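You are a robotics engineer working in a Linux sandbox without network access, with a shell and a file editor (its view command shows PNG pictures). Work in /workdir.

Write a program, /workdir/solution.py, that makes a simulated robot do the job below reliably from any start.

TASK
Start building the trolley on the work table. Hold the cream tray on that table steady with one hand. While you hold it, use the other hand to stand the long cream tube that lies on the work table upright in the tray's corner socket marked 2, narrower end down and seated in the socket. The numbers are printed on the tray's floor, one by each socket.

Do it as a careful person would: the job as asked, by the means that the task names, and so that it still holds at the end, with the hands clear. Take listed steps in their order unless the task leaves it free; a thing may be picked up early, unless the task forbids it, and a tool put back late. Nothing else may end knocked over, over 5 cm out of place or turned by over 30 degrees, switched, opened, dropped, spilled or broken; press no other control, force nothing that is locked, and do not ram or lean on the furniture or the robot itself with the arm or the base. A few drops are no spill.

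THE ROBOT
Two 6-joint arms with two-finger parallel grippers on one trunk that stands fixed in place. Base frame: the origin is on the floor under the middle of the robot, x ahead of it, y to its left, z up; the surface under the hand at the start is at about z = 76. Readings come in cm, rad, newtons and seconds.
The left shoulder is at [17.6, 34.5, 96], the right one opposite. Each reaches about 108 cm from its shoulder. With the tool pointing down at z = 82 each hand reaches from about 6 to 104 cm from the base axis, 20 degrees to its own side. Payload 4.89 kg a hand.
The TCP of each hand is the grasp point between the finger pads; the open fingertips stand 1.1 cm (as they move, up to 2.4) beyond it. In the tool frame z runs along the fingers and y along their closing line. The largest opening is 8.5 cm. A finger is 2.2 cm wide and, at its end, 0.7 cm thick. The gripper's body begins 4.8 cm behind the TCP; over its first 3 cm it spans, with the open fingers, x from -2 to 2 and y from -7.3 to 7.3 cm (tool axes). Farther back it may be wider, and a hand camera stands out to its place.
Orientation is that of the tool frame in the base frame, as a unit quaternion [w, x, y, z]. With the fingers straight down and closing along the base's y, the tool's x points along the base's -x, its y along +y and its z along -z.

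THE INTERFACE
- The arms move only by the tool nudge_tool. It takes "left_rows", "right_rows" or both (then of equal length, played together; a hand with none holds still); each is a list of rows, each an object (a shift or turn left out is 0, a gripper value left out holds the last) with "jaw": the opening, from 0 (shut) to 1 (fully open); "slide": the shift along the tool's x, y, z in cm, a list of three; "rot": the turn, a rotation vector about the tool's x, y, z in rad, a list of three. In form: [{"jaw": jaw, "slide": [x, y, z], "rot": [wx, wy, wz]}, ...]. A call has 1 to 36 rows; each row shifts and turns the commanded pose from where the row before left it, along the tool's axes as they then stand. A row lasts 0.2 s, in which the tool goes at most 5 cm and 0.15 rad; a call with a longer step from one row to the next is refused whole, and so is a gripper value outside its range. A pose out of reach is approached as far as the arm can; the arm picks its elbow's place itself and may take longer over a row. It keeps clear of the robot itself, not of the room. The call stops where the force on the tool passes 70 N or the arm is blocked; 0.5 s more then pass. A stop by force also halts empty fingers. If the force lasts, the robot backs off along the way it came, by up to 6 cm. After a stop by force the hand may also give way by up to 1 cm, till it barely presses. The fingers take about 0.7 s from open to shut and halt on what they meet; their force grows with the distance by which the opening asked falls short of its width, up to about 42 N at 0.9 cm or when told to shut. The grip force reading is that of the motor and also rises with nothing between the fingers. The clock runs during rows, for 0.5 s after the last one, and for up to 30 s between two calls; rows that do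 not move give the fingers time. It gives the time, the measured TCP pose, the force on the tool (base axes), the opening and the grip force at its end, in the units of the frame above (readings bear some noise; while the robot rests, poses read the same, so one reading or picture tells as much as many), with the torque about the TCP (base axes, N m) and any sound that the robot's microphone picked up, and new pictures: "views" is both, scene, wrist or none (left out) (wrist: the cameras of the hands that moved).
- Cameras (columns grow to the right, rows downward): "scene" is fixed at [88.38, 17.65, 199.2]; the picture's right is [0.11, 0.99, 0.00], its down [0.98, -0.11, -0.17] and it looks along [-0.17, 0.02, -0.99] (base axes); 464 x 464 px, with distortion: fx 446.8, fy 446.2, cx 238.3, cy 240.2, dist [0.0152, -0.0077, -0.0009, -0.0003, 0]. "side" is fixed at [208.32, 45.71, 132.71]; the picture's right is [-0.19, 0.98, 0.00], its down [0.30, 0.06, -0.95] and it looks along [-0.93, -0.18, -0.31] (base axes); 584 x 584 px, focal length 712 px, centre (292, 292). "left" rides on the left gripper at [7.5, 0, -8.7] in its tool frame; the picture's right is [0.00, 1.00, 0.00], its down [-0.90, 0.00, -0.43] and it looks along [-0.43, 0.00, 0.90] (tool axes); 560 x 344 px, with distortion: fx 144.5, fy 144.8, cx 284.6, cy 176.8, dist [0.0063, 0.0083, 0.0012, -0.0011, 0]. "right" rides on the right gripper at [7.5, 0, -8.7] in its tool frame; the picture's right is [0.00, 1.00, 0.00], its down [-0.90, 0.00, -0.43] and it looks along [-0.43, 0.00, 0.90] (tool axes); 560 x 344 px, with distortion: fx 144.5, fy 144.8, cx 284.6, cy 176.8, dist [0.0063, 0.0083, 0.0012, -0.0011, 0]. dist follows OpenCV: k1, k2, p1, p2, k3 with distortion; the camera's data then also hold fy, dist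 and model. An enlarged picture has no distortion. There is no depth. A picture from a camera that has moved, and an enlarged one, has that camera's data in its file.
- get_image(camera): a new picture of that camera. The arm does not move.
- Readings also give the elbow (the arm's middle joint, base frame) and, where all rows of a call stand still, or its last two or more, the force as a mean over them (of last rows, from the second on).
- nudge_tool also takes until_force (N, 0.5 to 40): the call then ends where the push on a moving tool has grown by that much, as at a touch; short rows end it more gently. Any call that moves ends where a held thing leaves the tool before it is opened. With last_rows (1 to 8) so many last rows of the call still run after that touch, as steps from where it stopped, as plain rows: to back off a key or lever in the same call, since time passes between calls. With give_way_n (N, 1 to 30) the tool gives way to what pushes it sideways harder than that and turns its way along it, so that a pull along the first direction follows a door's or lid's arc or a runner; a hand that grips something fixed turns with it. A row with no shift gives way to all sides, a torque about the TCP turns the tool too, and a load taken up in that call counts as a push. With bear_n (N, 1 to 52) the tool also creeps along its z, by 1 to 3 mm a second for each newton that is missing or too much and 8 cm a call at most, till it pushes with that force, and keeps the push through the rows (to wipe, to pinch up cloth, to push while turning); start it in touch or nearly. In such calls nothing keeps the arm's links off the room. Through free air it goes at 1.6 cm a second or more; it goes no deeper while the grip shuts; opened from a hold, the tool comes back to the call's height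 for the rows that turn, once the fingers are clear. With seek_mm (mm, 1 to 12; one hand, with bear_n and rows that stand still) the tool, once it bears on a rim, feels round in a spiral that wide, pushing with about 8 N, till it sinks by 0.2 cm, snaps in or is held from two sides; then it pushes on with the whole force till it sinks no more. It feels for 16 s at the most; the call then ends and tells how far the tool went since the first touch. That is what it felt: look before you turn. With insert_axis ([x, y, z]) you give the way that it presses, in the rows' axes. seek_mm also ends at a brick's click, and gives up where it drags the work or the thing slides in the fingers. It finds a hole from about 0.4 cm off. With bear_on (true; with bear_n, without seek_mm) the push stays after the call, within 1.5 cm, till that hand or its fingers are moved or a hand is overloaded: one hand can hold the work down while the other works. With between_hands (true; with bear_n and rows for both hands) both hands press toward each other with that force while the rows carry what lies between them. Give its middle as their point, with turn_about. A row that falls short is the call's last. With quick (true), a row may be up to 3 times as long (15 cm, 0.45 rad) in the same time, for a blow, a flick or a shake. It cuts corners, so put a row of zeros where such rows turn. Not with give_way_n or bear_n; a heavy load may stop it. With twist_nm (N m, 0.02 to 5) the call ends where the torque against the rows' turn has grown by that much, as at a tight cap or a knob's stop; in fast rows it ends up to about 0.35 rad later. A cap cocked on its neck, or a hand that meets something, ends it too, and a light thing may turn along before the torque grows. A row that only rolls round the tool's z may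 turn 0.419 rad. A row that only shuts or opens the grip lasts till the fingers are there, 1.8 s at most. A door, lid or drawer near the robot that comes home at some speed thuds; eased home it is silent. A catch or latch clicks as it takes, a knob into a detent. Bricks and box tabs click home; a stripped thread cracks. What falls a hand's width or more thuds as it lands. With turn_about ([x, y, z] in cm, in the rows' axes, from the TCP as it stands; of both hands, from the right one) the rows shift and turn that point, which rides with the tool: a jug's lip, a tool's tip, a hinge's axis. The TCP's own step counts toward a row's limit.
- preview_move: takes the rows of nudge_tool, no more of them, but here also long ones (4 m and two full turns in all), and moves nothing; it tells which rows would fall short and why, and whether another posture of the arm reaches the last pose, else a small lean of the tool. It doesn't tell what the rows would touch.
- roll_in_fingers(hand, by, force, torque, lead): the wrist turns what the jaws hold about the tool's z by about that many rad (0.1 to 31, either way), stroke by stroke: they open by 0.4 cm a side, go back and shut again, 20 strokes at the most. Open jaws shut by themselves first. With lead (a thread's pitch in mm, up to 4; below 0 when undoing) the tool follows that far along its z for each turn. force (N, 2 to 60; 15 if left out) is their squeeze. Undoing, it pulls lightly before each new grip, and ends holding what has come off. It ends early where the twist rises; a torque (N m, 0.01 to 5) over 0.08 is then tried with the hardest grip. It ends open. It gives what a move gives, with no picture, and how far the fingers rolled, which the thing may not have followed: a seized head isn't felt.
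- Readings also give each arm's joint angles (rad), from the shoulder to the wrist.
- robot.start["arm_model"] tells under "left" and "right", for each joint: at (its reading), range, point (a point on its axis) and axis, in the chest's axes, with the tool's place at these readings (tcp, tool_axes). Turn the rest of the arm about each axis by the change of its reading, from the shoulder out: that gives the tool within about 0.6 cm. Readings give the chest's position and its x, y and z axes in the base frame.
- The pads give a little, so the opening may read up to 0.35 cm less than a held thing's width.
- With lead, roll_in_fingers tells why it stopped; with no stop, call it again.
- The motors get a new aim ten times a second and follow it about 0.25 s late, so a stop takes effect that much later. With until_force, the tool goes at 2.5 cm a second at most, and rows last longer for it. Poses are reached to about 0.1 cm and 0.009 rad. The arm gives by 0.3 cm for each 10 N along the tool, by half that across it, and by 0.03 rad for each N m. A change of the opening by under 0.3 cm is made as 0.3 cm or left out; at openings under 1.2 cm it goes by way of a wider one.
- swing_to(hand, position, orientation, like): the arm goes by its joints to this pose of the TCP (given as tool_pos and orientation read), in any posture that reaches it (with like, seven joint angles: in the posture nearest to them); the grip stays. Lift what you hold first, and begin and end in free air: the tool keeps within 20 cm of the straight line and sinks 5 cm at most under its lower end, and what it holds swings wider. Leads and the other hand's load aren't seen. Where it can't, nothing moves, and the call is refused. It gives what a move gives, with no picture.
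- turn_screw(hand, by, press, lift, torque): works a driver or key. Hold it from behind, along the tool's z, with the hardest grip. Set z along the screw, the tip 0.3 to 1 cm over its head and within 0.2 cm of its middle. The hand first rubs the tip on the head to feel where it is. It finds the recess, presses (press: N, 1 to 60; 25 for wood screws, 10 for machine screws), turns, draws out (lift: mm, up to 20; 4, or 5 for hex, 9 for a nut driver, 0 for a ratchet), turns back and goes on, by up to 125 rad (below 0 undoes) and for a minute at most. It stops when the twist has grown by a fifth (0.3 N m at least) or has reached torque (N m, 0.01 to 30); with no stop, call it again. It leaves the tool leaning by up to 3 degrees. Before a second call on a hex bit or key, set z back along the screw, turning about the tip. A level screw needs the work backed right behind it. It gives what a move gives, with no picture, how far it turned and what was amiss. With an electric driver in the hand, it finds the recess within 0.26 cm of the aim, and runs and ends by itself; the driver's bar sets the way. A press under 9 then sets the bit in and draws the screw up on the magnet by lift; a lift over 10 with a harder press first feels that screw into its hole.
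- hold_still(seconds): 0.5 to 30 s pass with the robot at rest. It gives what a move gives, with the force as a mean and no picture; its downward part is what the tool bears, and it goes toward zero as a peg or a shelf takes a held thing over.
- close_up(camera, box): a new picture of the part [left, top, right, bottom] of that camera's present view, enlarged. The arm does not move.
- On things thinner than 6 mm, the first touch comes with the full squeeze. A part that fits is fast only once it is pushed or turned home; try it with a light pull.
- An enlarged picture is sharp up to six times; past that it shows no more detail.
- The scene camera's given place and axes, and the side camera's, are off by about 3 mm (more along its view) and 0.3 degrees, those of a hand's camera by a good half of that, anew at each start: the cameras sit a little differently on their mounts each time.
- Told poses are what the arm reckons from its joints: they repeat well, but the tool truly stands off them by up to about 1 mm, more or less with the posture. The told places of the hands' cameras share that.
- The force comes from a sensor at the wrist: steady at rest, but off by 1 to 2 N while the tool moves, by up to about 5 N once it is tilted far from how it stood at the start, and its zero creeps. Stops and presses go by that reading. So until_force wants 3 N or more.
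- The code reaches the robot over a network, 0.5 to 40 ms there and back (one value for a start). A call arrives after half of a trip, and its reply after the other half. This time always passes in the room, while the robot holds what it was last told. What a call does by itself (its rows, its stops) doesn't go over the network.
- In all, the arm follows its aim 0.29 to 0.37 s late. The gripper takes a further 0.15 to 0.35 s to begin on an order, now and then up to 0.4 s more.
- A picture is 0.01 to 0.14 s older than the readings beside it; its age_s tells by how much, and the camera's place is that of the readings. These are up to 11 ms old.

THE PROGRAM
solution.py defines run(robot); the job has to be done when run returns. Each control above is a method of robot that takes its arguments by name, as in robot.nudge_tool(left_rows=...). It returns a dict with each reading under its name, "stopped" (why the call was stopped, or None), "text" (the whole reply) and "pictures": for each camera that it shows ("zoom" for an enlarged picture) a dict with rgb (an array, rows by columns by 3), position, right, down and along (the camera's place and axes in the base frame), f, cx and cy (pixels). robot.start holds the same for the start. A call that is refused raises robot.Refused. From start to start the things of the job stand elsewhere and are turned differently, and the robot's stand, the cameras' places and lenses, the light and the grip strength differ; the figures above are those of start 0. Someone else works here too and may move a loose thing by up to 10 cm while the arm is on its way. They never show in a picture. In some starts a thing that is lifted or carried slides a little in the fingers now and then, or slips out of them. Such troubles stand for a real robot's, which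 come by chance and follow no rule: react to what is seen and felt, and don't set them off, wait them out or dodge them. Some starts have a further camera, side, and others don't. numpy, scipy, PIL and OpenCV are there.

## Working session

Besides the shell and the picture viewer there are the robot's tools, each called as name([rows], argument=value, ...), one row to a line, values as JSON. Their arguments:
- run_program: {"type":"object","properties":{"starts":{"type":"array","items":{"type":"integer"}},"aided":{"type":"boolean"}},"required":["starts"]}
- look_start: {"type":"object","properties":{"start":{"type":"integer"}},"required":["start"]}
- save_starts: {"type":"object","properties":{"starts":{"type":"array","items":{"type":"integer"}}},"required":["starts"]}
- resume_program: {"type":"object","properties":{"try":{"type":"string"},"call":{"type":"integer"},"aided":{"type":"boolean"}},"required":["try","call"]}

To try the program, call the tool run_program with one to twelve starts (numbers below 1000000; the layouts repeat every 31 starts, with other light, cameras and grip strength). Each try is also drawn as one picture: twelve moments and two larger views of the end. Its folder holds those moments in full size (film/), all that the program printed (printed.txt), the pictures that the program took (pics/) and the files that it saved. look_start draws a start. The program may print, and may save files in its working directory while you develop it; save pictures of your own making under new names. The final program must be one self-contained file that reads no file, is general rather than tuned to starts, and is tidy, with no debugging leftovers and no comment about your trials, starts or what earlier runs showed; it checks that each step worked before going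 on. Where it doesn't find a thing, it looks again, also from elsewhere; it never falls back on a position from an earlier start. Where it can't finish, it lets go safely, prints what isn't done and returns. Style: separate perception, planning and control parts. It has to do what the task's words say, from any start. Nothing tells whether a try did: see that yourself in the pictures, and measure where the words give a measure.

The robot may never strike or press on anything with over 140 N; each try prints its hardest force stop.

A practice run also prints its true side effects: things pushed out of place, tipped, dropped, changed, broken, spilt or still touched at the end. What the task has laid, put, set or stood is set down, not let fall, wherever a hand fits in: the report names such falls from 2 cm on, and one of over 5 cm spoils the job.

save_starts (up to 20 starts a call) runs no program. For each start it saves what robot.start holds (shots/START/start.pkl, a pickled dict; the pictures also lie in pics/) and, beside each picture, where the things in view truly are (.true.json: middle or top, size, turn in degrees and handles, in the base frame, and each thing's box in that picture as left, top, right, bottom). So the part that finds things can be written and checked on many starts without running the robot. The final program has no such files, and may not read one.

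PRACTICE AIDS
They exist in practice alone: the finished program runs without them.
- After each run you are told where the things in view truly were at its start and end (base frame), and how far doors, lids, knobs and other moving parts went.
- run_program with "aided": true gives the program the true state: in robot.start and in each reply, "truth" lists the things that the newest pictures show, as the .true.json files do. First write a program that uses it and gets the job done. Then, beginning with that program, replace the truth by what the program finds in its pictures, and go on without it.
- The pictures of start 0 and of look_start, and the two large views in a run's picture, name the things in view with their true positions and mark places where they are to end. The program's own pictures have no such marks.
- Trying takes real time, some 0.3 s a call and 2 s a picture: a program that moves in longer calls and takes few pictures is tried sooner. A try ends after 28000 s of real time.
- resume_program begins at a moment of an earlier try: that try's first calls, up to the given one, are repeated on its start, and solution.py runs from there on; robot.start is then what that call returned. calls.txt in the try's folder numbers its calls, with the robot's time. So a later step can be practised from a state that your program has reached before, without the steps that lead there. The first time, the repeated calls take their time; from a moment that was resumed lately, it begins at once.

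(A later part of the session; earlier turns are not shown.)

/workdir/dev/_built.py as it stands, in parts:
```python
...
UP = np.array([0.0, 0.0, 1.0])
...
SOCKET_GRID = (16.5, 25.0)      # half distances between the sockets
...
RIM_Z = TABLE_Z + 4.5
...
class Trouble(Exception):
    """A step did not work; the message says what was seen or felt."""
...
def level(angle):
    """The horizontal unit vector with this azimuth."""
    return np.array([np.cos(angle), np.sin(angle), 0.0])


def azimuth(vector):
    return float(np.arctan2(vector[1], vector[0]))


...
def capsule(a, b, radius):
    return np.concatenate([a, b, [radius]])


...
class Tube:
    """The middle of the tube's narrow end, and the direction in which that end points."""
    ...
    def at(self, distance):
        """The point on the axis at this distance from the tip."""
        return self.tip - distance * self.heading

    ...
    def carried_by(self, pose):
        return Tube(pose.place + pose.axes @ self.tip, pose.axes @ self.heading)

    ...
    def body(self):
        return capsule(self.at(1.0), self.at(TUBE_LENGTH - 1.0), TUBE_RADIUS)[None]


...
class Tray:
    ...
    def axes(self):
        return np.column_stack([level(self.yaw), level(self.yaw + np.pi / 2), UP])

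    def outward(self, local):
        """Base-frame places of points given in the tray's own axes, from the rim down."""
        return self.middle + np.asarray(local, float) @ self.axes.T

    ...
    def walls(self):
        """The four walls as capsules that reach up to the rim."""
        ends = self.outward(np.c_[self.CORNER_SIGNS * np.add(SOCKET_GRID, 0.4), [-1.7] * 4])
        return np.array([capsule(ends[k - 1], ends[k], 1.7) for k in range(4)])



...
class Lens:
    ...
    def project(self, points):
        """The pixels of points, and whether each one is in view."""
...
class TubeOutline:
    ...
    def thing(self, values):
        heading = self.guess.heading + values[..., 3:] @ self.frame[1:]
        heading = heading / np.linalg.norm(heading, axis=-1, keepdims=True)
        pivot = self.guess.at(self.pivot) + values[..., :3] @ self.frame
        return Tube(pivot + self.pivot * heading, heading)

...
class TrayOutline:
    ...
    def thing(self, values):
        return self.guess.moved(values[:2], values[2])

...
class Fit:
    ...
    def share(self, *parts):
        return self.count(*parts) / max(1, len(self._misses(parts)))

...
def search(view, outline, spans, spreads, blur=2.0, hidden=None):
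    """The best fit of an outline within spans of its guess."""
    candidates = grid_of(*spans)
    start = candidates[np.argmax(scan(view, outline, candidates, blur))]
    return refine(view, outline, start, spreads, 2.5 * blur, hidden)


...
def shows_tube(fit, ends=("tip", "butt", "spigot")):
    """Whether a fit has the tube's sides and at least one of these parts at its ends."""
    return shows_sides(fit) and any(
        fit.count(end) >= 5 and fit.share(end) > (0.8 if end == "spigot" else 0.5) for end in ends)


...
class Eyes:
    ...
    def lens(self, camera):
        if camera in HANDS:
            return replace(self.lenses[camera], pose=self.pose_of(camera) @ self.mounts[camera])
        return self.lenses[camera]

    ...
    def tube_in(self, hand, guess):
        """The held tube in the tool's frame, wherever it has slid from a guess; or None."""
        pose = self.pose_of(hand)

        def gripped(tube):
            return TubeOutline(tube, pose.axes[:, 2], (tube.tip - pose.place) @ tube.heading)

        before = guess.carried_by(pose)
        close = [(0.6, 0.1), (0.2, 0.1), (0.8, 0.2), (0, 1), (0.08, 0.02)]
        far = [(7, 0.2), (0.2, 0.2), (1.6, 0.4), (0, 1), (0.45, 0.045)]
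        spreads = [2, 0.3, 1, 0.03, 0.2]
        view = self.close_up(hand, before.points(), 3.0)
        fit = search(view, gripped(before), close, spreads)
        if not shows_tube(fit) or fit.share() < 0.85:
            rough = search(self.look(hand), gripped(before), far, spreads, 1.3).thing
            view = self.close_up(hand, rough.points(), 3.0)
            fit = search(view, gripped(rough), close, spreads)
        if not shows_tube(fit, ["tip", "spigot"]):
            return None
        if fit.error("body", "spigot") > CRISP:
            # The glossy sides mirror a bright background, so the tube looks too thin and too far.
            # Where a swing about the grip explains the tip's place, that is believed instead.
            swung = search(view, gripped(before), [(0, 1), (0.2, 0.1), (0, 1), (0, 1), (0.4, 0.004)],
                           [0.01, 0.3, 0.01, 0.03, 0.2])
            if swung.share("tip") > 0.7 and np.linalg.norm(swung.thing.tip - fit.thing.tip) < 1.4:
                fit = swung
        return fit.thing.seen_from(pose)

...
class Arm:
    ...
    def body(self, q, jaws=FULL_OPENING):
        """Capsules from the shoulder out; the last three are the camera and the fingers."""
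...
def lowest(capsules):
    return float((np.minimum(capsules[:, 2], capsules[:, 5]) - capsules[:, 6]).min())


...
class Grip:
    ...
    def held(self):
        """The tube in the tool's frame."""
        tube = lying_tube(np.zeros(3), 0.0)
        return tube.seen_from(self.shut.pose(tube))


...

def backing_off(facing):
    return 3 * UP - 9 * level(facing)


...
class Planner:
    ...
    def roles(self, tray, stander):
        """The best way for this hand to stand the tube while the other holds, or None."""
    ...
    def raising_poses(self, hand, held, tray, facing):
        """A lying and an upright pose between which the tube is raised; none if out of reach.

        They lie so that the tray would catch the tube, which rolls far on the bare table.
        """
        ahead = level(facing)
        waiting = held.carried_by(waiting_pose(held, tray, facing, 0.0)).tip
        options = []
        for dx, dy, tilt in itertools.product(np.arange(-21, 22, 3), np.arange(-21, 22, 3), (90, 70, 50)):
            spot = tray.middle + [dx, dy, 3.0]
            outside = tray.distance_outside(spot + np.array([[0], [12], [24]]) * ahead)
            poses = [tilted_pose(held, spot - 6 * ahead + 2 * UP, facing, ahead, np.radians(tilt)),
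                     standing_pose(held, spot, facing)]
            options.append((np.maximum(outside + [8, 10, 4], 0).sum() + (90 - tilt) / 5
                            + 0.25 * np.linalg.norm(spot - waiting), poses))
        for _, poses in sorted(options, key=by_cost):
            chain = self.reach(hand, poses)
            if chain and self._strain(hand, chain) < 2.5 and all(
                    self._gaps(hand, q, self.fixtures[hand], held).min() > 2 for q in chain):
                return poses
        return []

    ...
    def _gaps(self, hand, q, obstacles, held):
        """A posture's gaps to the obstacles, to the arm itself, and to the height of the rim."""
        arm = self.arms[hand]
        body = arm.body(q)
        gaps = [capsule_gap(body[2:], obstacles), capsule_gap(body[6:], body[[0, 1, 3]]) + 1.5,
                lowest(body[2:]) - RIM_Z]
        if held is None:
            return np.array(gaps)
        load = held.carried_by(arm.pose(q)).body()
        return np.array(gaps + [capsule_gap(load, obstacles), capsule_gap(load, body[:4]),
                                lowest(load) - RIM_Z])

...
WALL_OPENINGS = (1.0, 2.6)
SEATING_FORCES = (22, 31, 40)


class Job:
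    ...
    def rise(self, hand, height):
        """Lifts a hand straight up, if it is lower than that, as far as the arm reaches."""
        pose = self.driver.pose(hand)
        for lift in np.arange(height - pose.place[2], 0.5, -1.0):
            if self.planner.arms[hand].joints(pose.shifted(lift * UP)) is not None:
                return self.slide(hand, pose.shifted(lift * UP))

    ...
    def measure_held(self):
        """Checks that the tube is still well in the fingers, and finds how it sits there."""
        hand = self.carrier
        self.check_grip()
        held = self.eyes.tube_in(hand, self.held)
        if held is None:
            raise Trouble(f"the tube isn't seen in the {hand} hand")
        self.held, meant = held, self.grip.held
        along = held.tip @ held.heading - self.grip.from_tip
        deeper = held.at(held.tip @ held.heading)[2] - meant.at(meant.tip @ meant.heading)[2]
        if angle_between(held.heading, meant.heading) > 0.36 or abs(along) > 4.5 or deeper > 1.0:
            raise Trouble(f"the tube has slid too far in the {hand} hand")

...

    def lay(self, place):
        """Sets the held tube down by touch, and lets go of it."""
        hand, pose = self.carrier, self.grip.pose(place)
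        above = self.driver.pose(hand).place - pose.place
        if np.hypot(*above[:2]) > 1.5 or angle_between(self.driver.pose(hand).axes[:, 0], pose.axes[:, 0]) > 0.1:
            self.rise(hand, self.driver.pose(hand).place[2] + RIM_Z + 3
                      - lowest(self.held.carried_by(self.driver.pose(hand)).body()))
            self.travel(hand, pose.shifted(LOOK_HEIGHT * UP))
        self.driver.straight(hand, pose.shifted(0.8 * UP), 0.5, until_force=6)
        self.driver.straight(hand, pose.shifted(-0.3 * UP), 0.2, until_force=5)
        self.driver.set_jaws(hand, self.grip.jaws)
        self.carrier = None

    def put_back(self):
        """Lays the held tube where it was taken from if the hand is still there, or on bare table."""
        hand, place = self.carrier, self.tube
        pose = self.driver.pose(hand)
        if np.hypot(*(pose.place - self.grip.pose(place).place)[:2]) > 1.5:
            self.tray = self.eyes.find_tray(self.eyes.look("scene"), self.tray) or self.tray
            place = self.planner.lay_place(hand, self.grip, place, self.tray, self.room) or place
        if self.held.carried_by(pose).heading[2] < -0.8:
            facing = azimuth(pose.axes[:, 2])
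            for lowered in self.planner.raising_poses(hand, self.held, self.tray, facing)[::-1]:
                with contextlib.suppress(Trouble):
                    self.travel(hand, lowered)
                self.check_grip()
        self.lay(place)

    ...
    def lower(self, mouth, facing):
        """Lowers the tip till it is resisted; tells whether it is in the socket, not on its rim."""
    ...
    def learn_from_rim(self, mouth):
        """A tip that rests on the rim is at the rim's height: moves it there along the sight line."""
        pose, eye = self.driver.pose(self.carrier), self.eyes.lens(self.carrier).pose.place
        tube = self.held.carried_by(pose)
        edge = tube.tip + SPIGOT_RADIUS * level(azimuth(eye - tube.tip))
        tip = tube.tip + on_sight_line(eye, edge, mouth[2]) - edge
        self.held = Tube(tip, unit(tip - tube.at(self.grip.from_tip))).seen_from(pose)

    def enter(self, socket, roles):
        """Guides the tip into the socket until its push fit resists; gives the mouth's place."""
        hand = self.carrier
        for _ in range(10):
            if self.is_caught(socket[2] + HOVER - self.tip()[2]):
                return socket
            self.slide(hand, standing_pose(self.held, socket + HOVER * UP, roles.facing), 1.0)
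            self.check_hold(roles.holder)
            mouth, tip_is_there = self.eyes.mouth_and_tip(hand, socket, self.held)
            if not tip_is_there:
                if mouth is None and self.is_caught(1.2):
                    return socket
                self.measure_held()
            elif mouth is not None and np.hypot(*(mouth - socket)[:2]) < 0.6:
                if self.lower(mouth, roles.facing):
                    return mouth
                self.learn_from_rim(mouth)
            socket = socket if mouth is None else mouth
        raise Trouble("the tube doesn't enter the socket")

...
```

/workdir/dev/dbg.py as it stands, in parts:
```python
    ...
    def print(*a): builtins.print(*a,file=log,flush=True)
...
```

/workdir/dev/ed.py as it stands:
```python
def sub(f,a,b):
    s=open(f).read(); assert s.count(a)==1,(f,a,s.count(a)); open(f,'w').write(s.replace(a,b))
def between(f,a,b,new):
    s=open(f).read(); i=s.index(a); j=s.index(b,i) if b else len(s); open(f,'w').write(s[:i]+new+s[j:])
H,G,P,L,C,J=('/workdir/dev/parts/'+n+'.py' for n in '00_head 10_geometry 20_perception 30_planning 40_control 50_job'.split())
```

```bash
cd /workdir/dev; for s in 022_start131 022_start133 022_start135 023_start136 023_start144; do echo == $s; awk '/^stand/{buf=""} {buf=buf"\n"$0} END{print buf}' ../runs/$s/log.txt | sed -n '/measure_held/,$p' | grep -v '# pic\|is_caught\|left n=\|hold_tray\|tray_under' | sed -n '1,/press_home/p' | cut -c1-175 | sed 's/collar=0.0:2.00 //; s/ butt=0.0:2.00//; s/^ *//'; done
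```

```text
== 022_start131
measure_held 
refine -> Fit(Tube([61.42  0.12 86.5 ],[-0.817  0.576  0.007]) body=24/24:0.06 spigot=12/12:0.11 tip=11/11:0.21)
tube_in -> Tube([9.83 0.26 7.02],[0.871 0.012 0.491])
| t=61.0 right n=25 [68.1, 44.53, 96.67] F=[0.5, 0.9, -0.7] w=3.44 g=28.1 
measure_held 
refine -> Fit(Tube([68.31 45.1  84.41],[-0.022 -0.043 -0.999]) body=24/24:0.33 spigot=8/12:0.73 tip=11/11:0.29)
refine -> Fit(Tube([68.1  44.8  84.71],[-0.046 -0.076 -0.996]) body=23/24:0.53 spigot=12/12:0.67 tip=10/11:0.55)
tube_in -> Tube([10.32  0.28  6.04],[0.912 0.009 0.41 ])
enter [62.77 46.3  80.5 ] Roles(right,57,3.09)
| t=75.6 right n=7 [62.26, 45.15, 95.63] F=[0.8, 0.8, -0.8] w=3.44 g=27.8 
refine -> Fit([62.87 46.8  80.61] ring=53/59:0.45 bore=28/30:0.45)
refine -> Fit(Tube([62.85 46.27 83.73],[ 0.002 -0.003 -1.   ]) body=2/4:1.00 spigot=6/12:0.89 tip=7/11:0.91)
mouth_and_tip -> ([62.87 46.8  80.61], True)
lower [62.87 46.8  80.61] 1.00
| t=77.9 right n=6 [62.35, 45.64, 93.09] F=[0.4, 0.8, -0.7] w=3.44 g=27.8 
| t=78.7 right n=1 [62.36, 45.64, 93.1] F=[0.0, 0.6, -0.5] w=3.44 g=28.0 
| t=79.5 right n=1 [62.28, 45.67, 93.12] F=[0.1, 1.1, -0.6] w=3.44 g=28.1 
| t=82.0 right n=22 [62.27, 45.62, 92.35] F=[-0.6, 1.0, 0.7] w=3.44 g=28.1 stopped in row 9 (right hand): the force
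lower -> False
learn_from_rim [62.87 46.8  80.61]
| t=85.2 right n=13 [62.3, 45.65, 95.46] F=[0.4, 0.8, -1.0] w=3.44 g=27.8 
| t=86.0 right n=1 [62.3, 45.66, 95.59] F=[0.5, 1.1, -0.9] w=3.44 g=27.5 
refine -> Fit([62.89 46.8  80.61] ring=54/60:0.51 bore=30/30:0.36)
refine -> Fit(Tube([62.77 46.84 83.86],[-0.007  0.001 -1.   ]) body=2/4:1.02 spigot=6/12:1.05 tip=6/11:1.12)
mouth_and_tip -> ([62.89 46.8  80.61], False)
measure_held 
refine -> Fit(Tube([63.05 47.24 83.51],[ 0.017  0.041 -0.999]) body=21/24:0.63 spigot=12/12:0.22 tip=11/11:0.33)
refine -> Fit(Tube([62.8  46.75 83.87],[-0.004 -0.007 -1.   ]) body=15/22:0.77 spigot=12/12:0.14 tip=10/11:0.48)
tube_in -> Tube([10.28  0.2   5.74],[0.921 0.001 0.39 ])
| t=87.7 right n=1 [62.3, 45.65, 95.54] F=[0.0, 1.1, -0.9] w=3.44 g=27.9 
refine -> Fit([62.86 46.81 80.6 ] ring=49/55:0.55 bore=30/30:0.33)
refine -> Fit(Tube([62.88 46.83 83.86],[ 0.005 -0.001 -1.   ]) body=4/4:0.88 spigot=11/12:0.65 tip=9/11:0.62)
mouth_and_tip -> ([62.86 46.81 80.6 ], True)
lower [62.86 46.81 80.6 ] 1.00
| t=90.0 right n=6 [62.33, 45.65, 92.95] F=[0.5, 1.0, -0.4] w=3.44 g=27.4 
| t=94.1 right n=22 [62.34, 45.6, 90.86] F=[1.2, 2.0, 0.5] w=3.44 g=27.9 stopped in row 18 (right hand): the forc
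lower -> True
enter -> [62.86 46.81 80.6 ]
press_home [62.86 46.81 80.6 ]
== 022_start133
measure_held 
refine -> Fit(Tube([56.26 -7.65 86.6 ],[-0.832  0.554  0.006]) body=24/24:0.08 spigot=12/12:0.11 tip=11/11:0.17)
tube_in -> Tube([9.8  0.06 7.11],[0.865 0.006 0.501])
| t=48.5 right n=16 [83.44, 8.87, 94.17] F=[-0.6, 0.4, 0.1] w=3.45 g=29.4 
| t=51.3 right n=11 [80.44, 6.9, 95.55] F=[-0.6, 0.5, -0.9] w=3.45 g=29.4 
| t=53.0 right n=5 [80.91, 15.18, 96.48] F=[-0.7, 0.3, -0.9] w=3.45 g=29.4 
measure_held 
refine -> Fit(Tube([78.63 15.05 84.3 ],[-0.281 -0.067 -0.958]) body=24/24:0.23 spigot=12/12:0.73 tip=11/11:0.10)
refine -> Fit(Tube([78.43 14.9  84.69],[-0.294 -0.071 -0.953]) body=20/24:0.72 spigot=3/12:1.57 tip=11/11:0.20)
tube_in -> Tube([10.08 -0.05  6.62],[0.888 0.006 0.46 ])
enter [72.52 14.36 80.5 ] Roles(right,33,0.98)
| t=69.7 right n=10 [71.4, 13.82, 95.75] F=[-0.1, 0.4, 0.0] w=3.45 g=29.9 
refine -> Fit([73.1  15.55 80.51] ring=42/47:0.46 bore=16/18:0.45)
refine -> Fit(Tube([72.49 14.37 83.76],[-0.001 -0.002 -1.   ]) body=2/4:1.07 spigot=6/12:1.06 tip=10/11:0.34)
mouth_and_tip -> ([73.1  15.55 80.51], True)
| t=71.1 right n=2 [72.05, 14.95, 95.67] F=[-0.8, 0.0, -0.8] w=3.45 g=29.6 
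refine -> Fit([73.13 15.56 80.5 ] ring=53/60:0.54 bore=29/30:0.38)
refine -> Fit(Tube([73.11 15.49 83.7 ],[-0.004 -0.002 -1.   ]) body=2/4:1.16 spigot=6/12:1.04 tip=11/11:0.20)
mouth_and_tip -> ([73.13 15.56 80.5 ], True)
lower [73.13 15.56 80.5 ] 0.58
| t=73.3 right n=6 [72.01, 14.95, 93.05] F=[-0.4, 0.6, 0.1] w=3.45 g=29.8 
| t=74.1 right n=1 [72.0, 15.08, 93.18] F=[-1.2, -0.3, -0.2] w=3.45 g=29.4 
| t=74.9 right n=1 [72.14, 14.95, 93.07] F=[0.0, 0.9, -0.2] w=3.45 g=29.6 
| t=77.2 right n=22 [72.02, 14.95, 92.42] F=[-0.2, 1.1, 0.7] w=3.45 g=29.8 stopped in row 9 (right hand): the force
lower -> False
learn_from_rim [73.13 15.56 80.5 ]
| t=80.4 right n=13 [72.05, 15.01, 95.61] F=[-0.8, 0.8, -0.9] w=3.45 g=29.3 
| t=81.2 right n=1 [72.05, 15.0, 95.6] F=[-0.8, 0.7, -0.7] w=3.45 g=29.4 
refine -> Fit([73.13 15.57 80.5 ] ring=56/60:0.45 bore=30/30:0.34)
refine -> Fit(Tube([73.15 15.6  83.68],[-0.001  0.003 -1.   ]) body=2/4:1.18 spigot=6/12:1.11 tip=11/11:0.36)
mouth_and_tip -> ([73.13 15.57 80.5 ], True)
lower [73.13 15.57 80.5 ] 0.58
| t=83.4 right n=6 [72.07, 15.02, 92.98] F=[-0.4, 0.3, -0.4] w=3.45 g=29.9 
| t=84.2 right n=1 [71.95, 14.98, 92.95] F=[-0.6, 0.8, 0.0] w=3.45 g=29.7 
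| t=88.4 right n=22 [71.97, 15.0, 90.88] F=[0.7, 0.7, -1.0] w=3.45 g=29.8 stopped in row 19 (right hand): the forc
lower -> True
enter -> [73.13 15.57 80.5 ]
press_home [73.13 15.57 80.5 ]
== 022_start135
measure_held 
refine -> Fit(Tube([ 64.89 -13.18  87.35],[-0.999  0.019  0.04 ]) body=24/24:0.06 spigot=12/12:0.13 tip=11/11:0.21)
tube_in -> Tube([10.23 -0.11  6.27],[ 0.888 -0.002  0.459])
| t=50.6 right n=14 [74.74, 21.86, 93.76] F=[0.4, 0.1, -1.0] w=3.48 g=32.8 
| t=53.5 right n=11 [72.18, 19.43, 95.49] F=[1.8, 3.7, -0.4] w=3.48 g=32.4 
| t=55.6 right n=7 [85.44, 20.1, 96.23] F=[1.3, 2.6, -1.0] w=3.48 g=32.2 
measure_held 
refine -> Fit(Tube([85.76 17.8  84.15],[-0.017 -0.223 -0.975]) body=22/24:0.43 spigot=9/12:0.68 tip=10/11:0.47)
refine -> Fit(Tube([85.48 17.67 84.47],[-0.054 -0.245 -0.968]) body=23/24:0.38 spigot=8/12:0.96 tip=10/11:0.46)
tube_in -> Tube([10.21 -0.05  6.32],[0.886 0.001 0.464])
enter [83.74 12.3  80.5 ] Roles(right,42,0.78)
| t=70.7 right n=9 [83.11, 11.81, 95.75] F=[1.9, 3.7, -0.4] w=3.48 g=32.4 
refine -> Fit([83.13 11.96 80.64] ring=48/54:0.60 bore=30/30:0.31)
refine -> Fit(Tube([83.82 12.33 83.77],[ 0.001 -0.    -1.   ]) body=4/4:0.37 spigot=11/12:0.59 tip=10/11:0.40)
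mouth_and_tip -> ([83.13 11.96 80.64], True)
| t=72.1 right n=1 [82.41, 11.4, 95.79] F=[1.8, 4.0, -1.2] w=3.48 g=32.5 
refine -> Fit([83.08 11.96 80.65] ring=51/60:0.58 bore=29/30:0.35)
refine -> Fit(Tube([83.07 11.93 83.82],[-0.001 -0.002 -1.   ]) body=4/4:0.35 spigot=11/12:0.43 tip=9/11:0.54)
mouth_and_tip -> ([83.08 11.96 80.65], True)
lower [83.08 11.96 80.65] 0.72
| t=74.4 right n=6 [82.38, 11.45, 93.2] F=[2.2, 3.9, -0.2] w=3.48 g=32.3 
| t=76.6 right n=22 [82.37, 11.46, 92.63] F=[2.3, 3.3, 0.8] w=3.44 g=31.9 stopped in row 9 (right hand): the force
lower -> False
learn_from_rim [83.08 11.96 80.65]
| t=79.9 right n=13 [82.44, 11.48, 95.81] F=[2.3, 3.5, -1.1] w=3.44 g=32.0 
| t=80.8 right n=1 [82.44, 11.48, 95.8] F=[2.2, 3.5, -1.3] w=3.44 g=31.8 
refine -> Fit([83.14 11.95 80.67] ring=51/60:0.59 bore=28/30:0.41)
refine -> Fit(Tube([83.13 11.98 83.75],[-0.001 -0.001 -1.   ]) body=4/4:0.17 spigot=7/12:0.79 tip=11/11:0.56)
mouth_and_tip -> ([83.14 11.95 80.67], True)
lower [83.14 11.95 80.67] 0.72
| t=83.3 right n=6 [82.41, 11.4, 93.24] F=[1.9, 3.9, -0.6] w=3.44 g=32.7 
| t=84.2 right n=1 [82.39, 11.4, 93.31] F=[1.8, 3.8, -0.6] w=3.44 g=31.2 
| t=85.1 right n=1 [82.52, 11.43, 93.31] F=[1.6, 3.4, -0.5] w=3.44 g=31.9 
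| t=89.4 right n=22 [82.5, 11.45, 91.12] F=[2.7, 3.7, 0.7] w=3.44 g=32.4 stopped in row 19 (right hand): the forc
lower -> True
enter -> [83.14 11.95 80.67]
press_home [83.14 11.95 80.67]
== 023_start136
measure_held 
refine -> Fit(Tube([61.04 -5.48 86.93],[-0.828  0.56   0.004]) body=24/24:0.10 spigot=12/12:0.15 tip=11/11:0.22)
tube_in -> Tube([10.    0.04  6.69],[0.871 0.006 0.492])
| t=30.8 right n=17 [66.02, 22.06, 93.93] F=[-0.4, 0.2, -0.9] w=3.44 g=22.3 
| t=33.7 right n=11 [63.17, 20.03, 95.54] F=[-1.9, 0.9, -1.4] w=3.44 g=21.7 
| t=35.3 right n=5 [64.11, 17.34, 96.33] F=[-1.9, 0.8, -1.3] w=3.44 g=21.8 
measure_held 
refine -> Fit(Tube([63.49 15.56 83.95],[-0.092 -0.18  -0.979]) body=23/24:0.37 spigot=10/12:0.73 tip=11/11:0.22)
refine -> Fit(Tube([63.15 15.3  84.51],[-0.135 -0.219 -0.966]) body=23/24:0.46 spigot=5/12:1.09 tip=11/11:0.32)
tube_in -> Tube([9.97 0.07 6.75],[ 0.868 -0.001  0.497])
enter [59.93 10.29 80.5 ] Roles(right,37,0.28)
| t=49.9 right n=10 [59.34, 9.69, 95.78] F=[-2.1, 1.1, -1.9] w=3.44 g=21.8 
refine -> Fit([59.66 10.2  80.55] ring=52/60:0.58 bore=29/30:0.33)
refine -> Fit(Tube([59.99 10.25 83.78],[-0.002 -0.005 -1.   ]) body=4/4:0.53 spigot=7/12:0.96 tip=11/11:0.29)
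mouth_and_tip -> ([59.66 10.2  80.55], True)
lower [59.66 10.2  80.55] 0.65
| t=52.2 right n=6 [58.93, 9.5, 93.1] F=[-2.1, 1.0, -1.2] w=3.44 g=21.8 
| t=53.0 right n=1 [59.03, 9.68, 93.15] F=[-2.0, 0.8, -1.2] w=3.44 g=22.0 
| t=53.9 right n=1 [59.01, 9.5, 93.13] F=[-1.9, 1.1, -1.7] w=3.44 g=21.6 
| t=56.1 right n=22 [58.96, 9.53, 92.46] F=[-1.4, 0.9, 0.0] w=3.44 g=21.6 stopped in row 9 (right hand): the force
lower -> False
learn_from_rim [59.66 10.2  80.55]
| t=59.3 right n=13 [58.94, 9.58, 95.58] F=[-2.0, 0.8, -1.5] w=3.44 g=21.9 
| t=60.2 right n=1 [59.05, 9.62, 95.67] F=[-2.1, 1.3, -1.6] w=3.44 g=21.4 
refine -> Fit([59.65 10.23 80.52] ring=54/60:0.50 bore=29/30:0.35)
refine -> Fit(Tube([59.66 10.28 83.73],[-0.003  0.001 -1.   ]) body=3/4:0.91 spigot=7/12:1.05 tip=10/11:0.59)
mouth_and_tip -> ([59.65 10.23 80.52], True)
lower [59.65 10.23 80.52] 0.65
| t=62.5 right n=6 [58.98, 9.58, 93.02] F=[-2.4, 1.0, -1.2] w=3.44 g=21.8 
| t=63.3 right n=1 [58.98, 9.59, 93.0] F=[-2.3, 0.8, -1.0] w=3.44 g=22.0 
| t=67.4 right n=22 [58.96, 9.62, 90.9] F=[-1.2, 1.8, -0.9] w=3.44 g=21.6 stopped in row 18 (right hand): the forc
lower -> True
enter -> [59.65 10.23 80.52]
press_home [59.65 10.23 80.52]
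== 023_start144
measure_held 
refine -> Fit(Tube([66.33 -5.49 86.69],[-0.826  0.564  0.004]) body=24/24:0.09 spigot=12/12:0.14 tip=11/11:0.17)
tube_in -> Tube([9.92 0.13 6.87],[0.867 0.004 0.498])
| t=65.3 right n=17 [74.79, 20.64, 93.94] F=[-0.2, -0.2, -0.6] w=3.44 g=38.3 
| t=68.3 right n=11 [71.8, 18.39, 95.58] F=[-0.8, 0.9, -0.6] w=3.44 g=38.2 
| t=70.6 right n=8 [84.46, 9.94, 96.24] F=[-0.5, 1.3, -0.6] w=3.44 g=37.9 
measure_held 
refine -> Fit(Tube([85.29  7.64 83.98],[ 0.001 -0.232 -0.973]) body=23/24:0.28 spigot=10/12:0.59 tip=11/11:0.43)
refine -> Fit(Tube([85.25  7.7  84.37],[-0.003 -0.234 -0.972]) body=23/24:0.22 spigot=9/12:0.83 tip=1/11:1.84)
tube_in -> Tube([10.    0.01  7.5 ],[0.846 0.001 0.533])
enter [84.04  1.43 80.5 ] Roles(right,36,0.46)
| t=86.4 right n=10 [83.22, 0.82, 96.23] F=[-1.3, 1.5, -0.4] w=3.44 g=38.5 
refine -> Fit([84.37  1.8  80.62] ring=40/46:0.52 bore=16/17:0.33)
refine -> Fit(Tube([84.    1.38 83.75],[-0.001 -0.006 -1.   ]) body=2/4:0.76 spigot=10/12:0.70 tip=9/11:0.85)
mouth_and_tip -> ([84.37  1.8  80.62], True)
lower [84.37  1.8  80.62] 0.63
| t=88.8 right n=6 [83.54, 1.2, 93.64] F=[-1.1, 0.6, -0.7] w=3.44 g=38.4 
| t=91.5 right n=22 [83.55, 1.21, 92.65] F=[-1.1, 1.2, 1.4] w=3.44 g=38.5 stopped in row 11 (right hand): the forc
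lower -> False
learn_from_rim [84.37  1.8  80.62]
| t=94.8 right n=13 [83.57, 1.27, 95.86] F=[-0.5, 0.6, -0.8] w=3.44 g=38.1 
| t=95.7 right n=1 [83.56, 1.21, 95.84] F=[-1.0, 0.8, -0.2] w=3.44 g=38.1 
refine -> Fit([84.38  1.8  80.62] ring=55/60:0.46 bore=30/30:0.31)
refine -> Fit(Tube([84.34  1.9  83.82],[-0.001  0.003 -1.   ]) body=2/4:1.14 spigot=11/12:0.33 tip=11/11:0.37)
mouth_and_tip -> ([84.38  1.8  80.62], True)
lower [84.38  1.8  80.62] 0.63
| t=98.1 right n=6 [83.53, 1.16, 93.24] F=[-1.4, 1.2, 0.1] w=3.44 g=38.1 
| t=102.3 right n=22 [83.51, 1.07, 91.16] F=[0.0, 1.1, 1.7] w=3.44 g=38.5 stopped in row 18 (right hand): the forc
lower -> True
enter -> [84.38  1.8  80.62]
press_home [84.38  1.8  80.62]
```

```bash
cd /workdir/dev; grep -v '# pic\|refine' ../runs/022_start124/log.txt | cut -c1-190 | sed -n '25,175p'
```

```text
  find_tray -> Tray([92.98 37.2 ],174.0,s=[106.76  10.6 ])
  find_tube -> (Tube([56.22 -5.47 77.76],[-0.835  0.551  0.   ]), Room)
  withdraw 
take right Grip(17.0,30,-1,8.5)
  | t=46.2 right n=3 [41.45, -61.98, 107.9] F=[0.9, 0.4, 0.1] w=8.52 g=0.1 
  | t=52.4 right n=28 [70.34, -14.91, 87.45] F=[0.9, -2.4, -0.6] w=8.52 g=0.0 
  tube_under -> Tube([56.41 -5.48 77.76],[-0.838  0.546  0.   ])
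  | t=55.8 right n=11 [70.71, -14.75, 82.28] F=[0.6, -1.8, 0.0] w=8.52 g=0.0 
  tube_under -> Tube([56.42 -5.49 77.76],[-0.838  0.546  0.   ])
  | t=58.6 right n=8 [70.7, -14.83, 78.75] F=[0.5, -1.7, -0.1] w=8.52 g=0.1 
  tube_under -> Tube([56.43 -5.48 77.76],[-0.838  0.546  0.   ])
  | t=60.7 right n=3 [70.7, -14.83, 78.75] F=[0.6, -1.8, 0.0] w=3.49 g=26.1 
  | t=62.8 right n=7 [70.68, -14.84, 87.78] F=[0.6, -2.0, -1.5] w=3.49 g=26.7 
lay Tube([53.39  7.19 77.76],[-0.707  0.707  0.   ])
  | t=64.5 right n=6 [65.4, -4.83, 87.79] F=[0.4, -2.2, -0.8] w=0.0 g=14.4 stopped in row 6 (right hand): the held 
Trouble: the right hand didn't arrive: stopped in row 6 (right hand): the held thing left the tool; the commanded pose is now the measured one.
withdraw 
  | t=65.8 right n=3 [65.4, -4.82, 87.78] F=[0.5, -2.3, -0.6] w=0.0 g=13.9 
  | t=67.6 right n=3 [65.4, -4.82, 87.78] F=[0.6, -2.3, -0.6] w=4.96 g=0.1 
  | t=73.7 right n=27 [41.22, -61.92, 108.03] F=[0.5, 0.4, 0.4] w=4.96 g=0.0 
survey 
  find_tray -> Tray([92.98 37.2 ],174.0,s=[106.76  10.6 ])
  find_tube -> (Tube([54.18  5.15 77.76],[-0.741  0.672  0.   ]), Room)
  withdraw 
stand Roles(left,-45,5.03) Grip(12.0,30,1,8.5)
  take left Grip(12.0,30,1,8.5)
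    | t=77.9 left n=3 [41.4, 61.95, 107.9] F=[-0.7, 0.5, -0.6] w=8.52 g=0.0 
    | t=83.2 left n=23 [62.99, -2.9, 87.72] F=[0.5, 1.1, -0.6] w=8.52 g=0.0 
    tube_under -> Tube([54.07  4.92 77.76],[-0.745  0.667  0.   ])
    | t=86.6 left n=11 [63.06, -3.08, 82.3] F=[0.6, 0.4, -0.6] w=8.52 g=0.1 
    tube_under -> Tube([54.1   4.89 77.76],[-0.745  0.667  0.   ])
    | t=89.4 left n=8 [63.07, -3.06, 78.73] F=[0.8, 0.6, -0.9] w=8.52 g=0.1 
    tube_under -> Tube([54.11  4.9  77.76],[-0.745  0.667  0.   ])
    | t=91.6 left n=3 [63.07, -3.06, 78.76] F=[0.3, 0.6, -1.1] w=3.43 g=26.8 
    | t=93.6 left n=7 [63.12, -3.08, 87.72] F=[-0.4, 0.9, -2.1] w=3.43 g=26.7 
  measure_held 
    tube_in -> Tube([ 9.84 -0.17  7.03],[ 0.868 -0.006  0.496])
  | t=95.7 left n=16 [72.59, 7.64, 88.79] F=[0.1, 0.0, -1.4] w=0.0 g=19.7 stopped in row 6 (left hand): the held t
Trouble: the left hand didn't arrive: stopped in row 6 (left hand): the held thing left the tool; the commanded pose is now the measured one.
withdraw 
  | t=97.0 left n=3 [72.59, 7.65, 88.78] F=[-0.1, 0.6, -1.3] w=0.0 g=19.7 
  | t=98.8 left n=3 [72.59, 7.65, 88.78] F=[0.2, 0.6, -1.1] w=4.96 g=0.0 
  | t=103.7 left n=21 [41.45, 62.03, 107.83] F=[-0.1, 0.6, -0.3] w=4.96 g=0.1 
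survey 
  find_tray -> Tray([92.98 37.19],174.0,s=[106.76  10.59])
  find_tube -> (Tube([63.89 17.49 77.76],[-0.707  0.707  0.   ]), Room)
  withdraw 
stand Roles(left,-45,5.04) Grip(12.0,30,1,5.0)
  take left Grip(12.0,30,1,5.0)
    | t=108.2 left n=3 [41.48, 62.01, 107.84] F=[0.0, 0.4, 0.2] w=4.96 g=0.1 
    | t=113.1 left n=21 [72.46, 9.05, 87.85] F=[0.6, 0.6, -0.9] w=4.96 g=0.1 
    tube_under -> Tube([63.78 17.26 77.76],[-0.712  0.702  0.   ])
    | t=116.8 left n=12 [72.39, 8.77, 82.3] F=[-0.1, 0.7, -0.8] w=4.96 g=0.0 
    tube_under -> Tube([63.77 17.28 77.76],[-0.712  0.703  0.   ])
    | t=118.8 left n=8 [72.46, 8.72, 81.49] F=[-1.0, -0.6, 0.0] w=4.96 g=0.0 stopped in row 4 (left hand): the force 
Trouble: the left hand was stopped: stopped in row 4 (left hand): the force on the tool changed by as much as was asked; the commanded pose now lies on the row's line, as far along as the to
withdraw 
  | t=120.4 left n=5 [72.44, 8.81, 87.54] F=[0.5, 1.2, -1.5] w=4.96 g=0.1 
  | t=125.3 left n=21 [41.31, 62.11, 107.65] F=[0.1, 0.1, -1.3] w=4.96 g=0.1 
survey 
  find_tray -> Tray([93.05 37.46],173.6,s=[106.68  10.78])
  find_tube -> (Tube([63.9  17.49 77.76],[-0.707  0.707  0.   ]), Room)
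  withdraw 
take left Grip(17.0,30,-1,8.5)
  | t=131.8 left n=3 [41.34, 62.09, 107.66] F=[0.1, 0.3, -1.0] w=8.52 g=0.1 
  | t=136.9 left n=22 [75.92, 5.47, 87.67] F=[0.0, 0.1, 1.0] w=8.52 g=0.1 
  tube_under -> Tube([63.95 17.25 77.76],[-0.711  0.703  0.   ])
  | t=140.3 left n=11 [76.05, 5.42, 82.33] F=[-1.1, -0.3, 0.8] w=8.52 g=0.0 
  tube_under -> Tube([63.98 17.24 77.76],[-0.711  0.704  0.   ])
  | t=143.1 left n=8 [76.04, 5.24, 78.77] F=[-0.6, -0.3, 1.0] w=8.52 g=0.1 
  tube_under -> Tube([63.97 17.22 77.76],[-0.711  0.703  0.   ])
  | t=145.2 left n=3 [76.04, 5.25, 78.76] F=[-0.7, -0.3, 0.8] w=3.43 g=26.9 
  | t=147.3 left n=7 [76.04, 5.22, 87.71] F=[-0.7, -0.2, 0.1] w=3.43 g=27.2 
lay Tube([52.42 20.19 77.76],[-0.5    0.866  0.   ])
  | t=149.5 left n=8 [60.95, 5.57, 87.82] F=[-0.9, 0.1, 0.0] w=3.43 g=26.5 
  | t=153.7 left n=17 [60.92, 5.48, 79.64] F=[-0.8, -0.3, 1.4] w=3.43 g=26.9 
  | t=155.6 left n=6 [60.89, 5.52, 78.9] F=[-0.8, -0.9, 0.9] w=3.43 g=26.4 stopped in row 6 (left hand): the force 
  | t=157.6 left n=3 [60.94, 5.51, 78.89] F=[0.1, -0.5, 0.2] w=8.52 g=0.2 
withdraw 
  | t=159.4 left n=6 [60.96, 5.51, 87.47] F=[-0.7, -0.3, 0.7] w=8.52 g=0.0 
  | t=164.1 left n=20 [41.58, 61.9, 108.22] F=[-0.4, -0.5, -0.6] w=8.52 g=0.1 
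survey 
  find_tray -> Tray([93.05 37.46],173.6,s=[106.68  10.78])
  find_tube -> (Tube([52.55 20.57 77.76],[-0.493  0.87   0.   ]), Room)
  withdraw 
stand Roles(left,-45,5.02) Grip(12.0,30,1,8.5)
  take left Grip(12.0,30,1,8.5)
    | t=168.5 left n=3 [41.63, 61.91, 108.22] F=[-0.3, -0.5, -0.1] w=8.52 g=0.1 
    | t=173.0 left n=19 [58.46, 10.14, 87.79] F=[-0.1, 0.7, -0.6] w=8.52 g=0.0 
    tube_under -> Tube([52.34 20.33 77.76],[-0.499  0.867  0.   ])
    | t=176.6 left n=12 [58.37, 9.87, 82.38] F=[-0.1, 0.0, -1.0] w=8.52 g=0.1 
    tube_under -> Tube([52.34 20.32 77.76],[-0.498  0.867  0.   ])
    | t=179.4 left n=8 [58.3, 9.95, 78.68] F=[0.3, 1.1, -0.9] w=8.52 g=0.1 
    tube_under -> Tube([52.34 20.32 77.76],[-0.499  0.867  0.   ])
    | t=182.4 left n=3 [58.29, 9.93, 78.71] F=[0.3, 1.3, -1.0] w=3.43 g=26.9 
    | t=184.4 left n=7 [58.28, 9.96, 87.7] F=[0.1, 0.9, -1.8] w=3.43 g=26.4 
  measure_held 
    tube_in -> Tube([ 9.76 -0.22  7.08],[ 0.864 -0.009  0.503])
  | t=188.0 left n=15 [88.13, 29.61, 90.48] F=[-0.2, -0.3, -0.3] w=0.09 g=1.7 stopped in row 14 (left hand): the held 
Trouble: the left hand didn't arrive: stopped in row 14 (left hand): the held thing left the tool; the commanded pose is now the measured one.
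withdraw 
  | t=189.2 left n=3 [88.12, 29.6, 90.44] F=[-1.0, -0.5, -0.6] w=0.0 g=22.7 
  | t=191.3 left n=3 [88.12, 29.6, 90.44] F=[-1.0, 0.1, -0.4] w=4.96 g=0.0 
  | t=195.8 left n=19 [41.43, 62.02, 107.85] F=[0.2, 0.8, 0.3] w=4.96 g=0.1 
survey 
  find_tray -> Tray([93.05 37.46],173.7,s=[106.68  10.79])
  find_tube -> (Tube([82.9  42.4  78.86],[-0.686  0.728  0.   ]), Room)
  withdraw 
take left Grip(17.0,30,-1,8.5)
  | t=202.4 left n=3 [41.41, 62.01, 107.87] F=[-0.2, 1.1, 0.4] w=8.52 g=0.0 
  | t=207.0 left n=20 [94.53, 30.11, 88.77] F=[-1.1, 0.0, 0.4] w=8.52 g=0.2 
  tube_under -> Tube([82.91 42.29 78.86],[-0.69   0.724  0.   ])
  | t=210.5 left n=11 [94.63, 29.96, 83.38] F=[0.0, -0.2, 0.6] w=8.52 g=0.0 
  tube_under -> Tube([82.93 42.26 78.86],[-0.69   0.724  0.   ])
  | t=213.3 left n=8 [94.67, 29.98, 79.88] F=[0.0, -0.1, 1.1] w=8.52 g=0.1 
  tube_under -> Tube([82.94 42.27 78.86],[-0.69   0.724  0.   ])
  | t=215.2 left n=3 [94.67, 29.98, 79.88] F=[0.0, -0.2, 1.1] w=3.49 g=26.9 
  | t=217.3 left n=7 [94.62, 30.04, 88.93] F=[-0.5, -0.7, -0.6] w=3.49 g=27.2 
lay Tube([51.05 24.75 77.76],[-0.5    0.866  0.   ])
  | t=219.4 left n=16 [78.2, 20.83, 88.34] F=[0.0, -0.5, -0.5] w=0.0 g=21.4 stopped in row 8 (left hand): the held t
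Trouble: the left hand didn't arrive: stopped in row 8 (left hand): the held thing left the tool; the commanded pose is now the measured one.
withdraw 
  | t=220.6 left n=3 [78.19, 20.84, 88.34] F=[0.1, -0.6, 0.0] w=0.0 g=21.6 
  | t=222.5 left n=3 [78.19, 20.84, 88.34] F=[-0.2, -0.4, 0.1] w=4.96 g=0.1 
  | t=226.9 left n=19 [41.26, 61.86, 107.94] F=[-0.3, 0.3, -0.2] w=4.96 g=0.0 
survey 
  find_tray -> Tray([93.06 37.46],173.7,s=[106.69  10.79])
  find_tube -> (Tube([70.19 34.94 82.06],[-0.628  0.779  0.   ]), Room)
  withdraw 
stand Roles(left,-45,5.02) Grip(12.0,30,1,8.5)
  take left Grip(12.0,30,1,8.5)
    | t=232.1 left n=3 [41.29, 61.86, 107.93] F=[-0.4, 0.0, -0.7] w=8.52 g=0.0 
    | t=236.3 left n=18 [77.6, 25.44, 92.0] F=[-0.2, 1.0, -0.3] w=8.52 g=0.0 
    tube_under -> Tube([69.92 34.9  82.06],[-0.633  0.774  0.   ])
    | t=239.7 left n=11 [77.41, 25.65, 86.58] F=[0.8, 0.6, -0.8] w=8.52 g=0.0 
    tube_under -> Tube([69.92 34.91 82.06],[-0.633  0.775  0.   ])
    | t=242.5 left n=8 [77.51, 25.63, 83.11] F=[-0.4, 0.8, -0.7] w=8.52 g=0.2 
    tube_under -> Tube([69.92 34.9  82.06],[-0.632  0.775  0.   ])
    | t=244.9 left n=3 [77.51, 25.62, 83.11] F=[-0.6, 0.4, -0.6] w=3.43 g=26.3 
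    | t=246.9 left n=7 [77.56, 25.61, 91.99] F=[0.0, 0.7, -1.2] w=3.43 g=26.4 
  measure_held 
    tube_in -> Tube([ 9.88 -0.15  6.87],[ 0.868 -0.005  0.497])
  | t=249.4 left n=7 [90.59, 28.08, 90.6] F=[0.0, 0.8, -0.9] w=3.43 g=27.0 
  | t=253.1 left n=15 [86.33, 32.29, 95.43] F=[-1.3, -0.7, 1.4] w=3.43 g=26.6 
  | t=255.6 left n=9 [102.03, 19.67, 95.85] F=[-1.3, -1.1, 1.1] w=3.43 g=26.5 
  measure_held 
    tube_in -> Tube([ 9.86 -0.12  6.91],[ 0.866 -0.004  0.501])
  hold_tray Roles(left,-45,5.02)
    | t=257.2 right n=3 [41.23, -61.9, 108.07] F=[0.1, 0.5, -0.1] w=4.96 g=0.1 
    | t=264.5 right n=33 [79.83, 13.05, 88.79] F=[1.1, -1.9, -0.3] w=4.96 g=0.0 
    tray_under -> Tray([93.06 37.51],173.7,s=[106.7   10.84])
```

View /workdir/runs/022_start124/film.png

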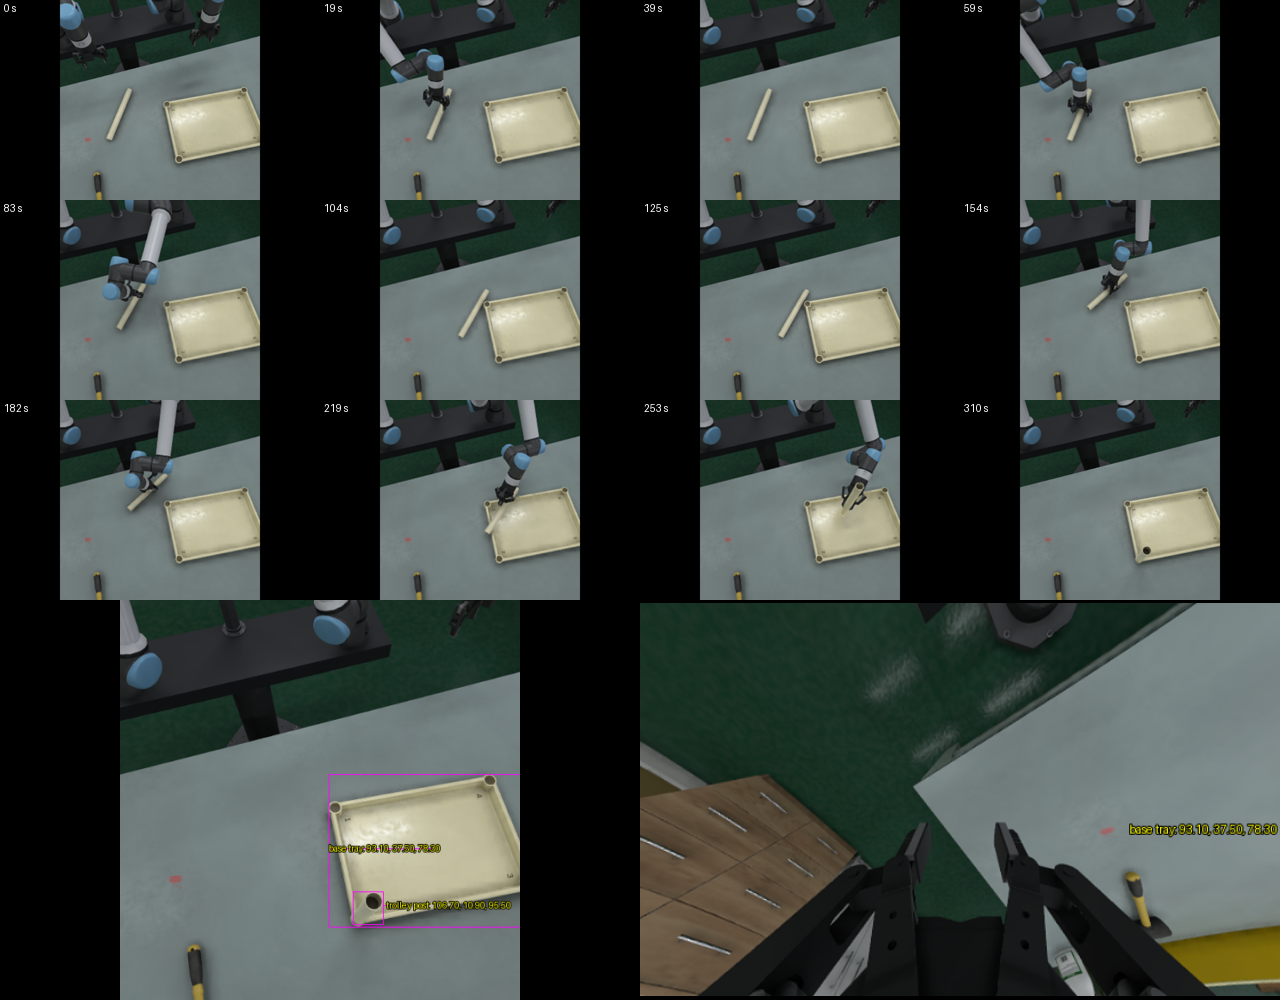

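```bash
cd /workdir/dev; python - <<'EOF'
from ed import *
sub(G,'''        """The four walls as capsules that reach up to the rim."""
        ends = self.outward(np.c_[self.CORNER_SIGNS * np.add(SOCKET_GRID, 0.4), [-1.7] * 4])
        return np.array([capsule(ends[k - 1], ends[k], 1.7) for k in range(4)])
''','''        """The four walls and the sockets' bosses as capsules that reach up to the rim."""
        ends = self.outward(np.c_[self.CORNER_SIGNS * np.add(SOCKET_GRID, 0.4), [-1.7] * 4])
        return np.array([capsule(ends[k - 1], ends[k], 1.7) for k in range(4)]
                        + [capsule(boss, boss, 2.7) for boss in self.corners - 2 * UP])
''')
sub(P,'''        if not shows_tube(fit, ["tip", "spigot"]):
            return None
''','''        tip_in_view = view.lens.project(fit.thing.tip)[1]
        if not (tip_in_view and shows_tube(fit, ["tip", "spigot"] if fit.share("body") > 0.85 else ["tip"])):
            return None
''')
sub(L,'(90, 70, 50)','(80, 65, 50)')
sub(L,'(90 - tilt) / 5','(80 - tilt) / 5')
sub(J,'''        if held is None:
            raise Trouble(f"the tube isn't seen in the {hand} hand")
''','''        if held is None:
            self.held = Tube(self.held.at(-LONGEST_SLIDE), self.held.heading)
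            self.grip = replace(self.grip, from_tip=self.grip.from_tip + LONGEST_SLIDE / 2)
            raise Trouble(f"the tube's tip isn't seen from the {hand} hand")
''')
sub(J,'''SEATING_FORCES = (22, 31, 40)
''','''SEATING_FORCES = (22, 31, 40)
LONGEST_SLIDE = 8.0             # how far the upright tube can sink in the fingers before it lands
''')
sub(J,'''            self.rise(hand, self.driver.pose(hand).place[2] + RIM_Z + 3
                      - lowest(self.held.carried_by(self.driver.pose(hand)).body()))
            self.travel''','''            self.lift_clear()
            self.travel''')
sub(J,'''    def lay(self, place):''','''    def lift_clear(self):
        """Lifts the held tube until all of it is above the tray's rim."""
        pose = self.driver.pose(self.carrier)
        self.rise(self.carrier, pose.place[2] + RIM_Z + 3 - lowest(self.held.carried_by(pose).body()))

    def lay(self, place):''')
sub(J,'''            facing = azimuth(pose.axes[:, 2])
''','''            self.lift_clear()
            facing = azimuth(pose.axes[:, 2])
''')
sub(J,'''        hand = self.carrier
        for _ in range(10):
''','''        hand, touches = self.carrier, 0
        for _ in range(12):
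''')
sub(J,'''                if self.lower(mouth, roles.facing):
                    return mouth
                self.learn_from_rim(mouth)
''','''                if self.lower(mouth + feeling_offset(touches), roles.facing):
                    return mouth
                self.learn_from_rim(mouth)
                touches += 1
''')
sub(L,'''def backing_off(''','''def feeling_offset(touches):
    """Where to aim beside the mouth's middle after so many touches on its rim: a widening spiral."""
    return 0.14 * np.sqrt(max(0, touches - 1)) * level(2.4 * touches)


def backing_off(''')
EOF
cat > /tmp/t.py <<'EOF'
# replay every recorded tube_in with the acceptance rule
import glob,re,numpy as np
for f in sorted(glob.glob('/workdir/runs/02[0-3]*/log.txt')):
    L=open(f).read().split('\n')
    for i,l in enumerate(L):
        if 'tube_in ->' in l:
            j=i-1
            while '# pic' not in L[j]: j-=1
            r=L[j+1]; g=lambda n: tuple(map(int,re.search(n+r'=(\d+)/(\d+)',r).groups()))
            b,s,t=g('body'),g('spigot'),g('tip')
            if t[0]<6 or t[1]<11 or b[0]<.85*b[1]: print(f.split('/')[3],b,s,t,l.strip()[:60])
EOF
python /tmp/t.py
```

```text
020_start107 (24, 24) (12, 12) (10, 10) tube_in -> Tube([10.77  0.09  5.7 ],[0.923 0.001 0.386])
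022_start128 (17, 30) (12, 12) (0, 4) tube_in -> None
022_start128 (21, 24) (11, 12) (8, 8) tube_in -> Tube([10.63  0.1   5.8 ],[ 0.935 -0.003  0.355])
022_start132 (19, 26) (12, 12) (1, 2) tube_in -> Tube([12.34  0.17  3.6 ],[0.958 0.004 0.287])
022_start132 (24, 24) (0, 3) (0, 0) tube_in -> None
022_start134 (20, 24) (11, 12) (10, 11) tube_in -> Tube([10.34 -0.32  6.17],[ 0.898 -0.003  0.441])
023_start138 (20, 24) (11, 12) (11, 11) tube_in -> Tube([9.88 0.18 7.06],[0.864 0.004 0.503])
023_start143 (23, 24) (12, 12) (7, 8) tube_in -> Tube([10.64 -0.1   5.17],[0.938 0.003 0.347])
```

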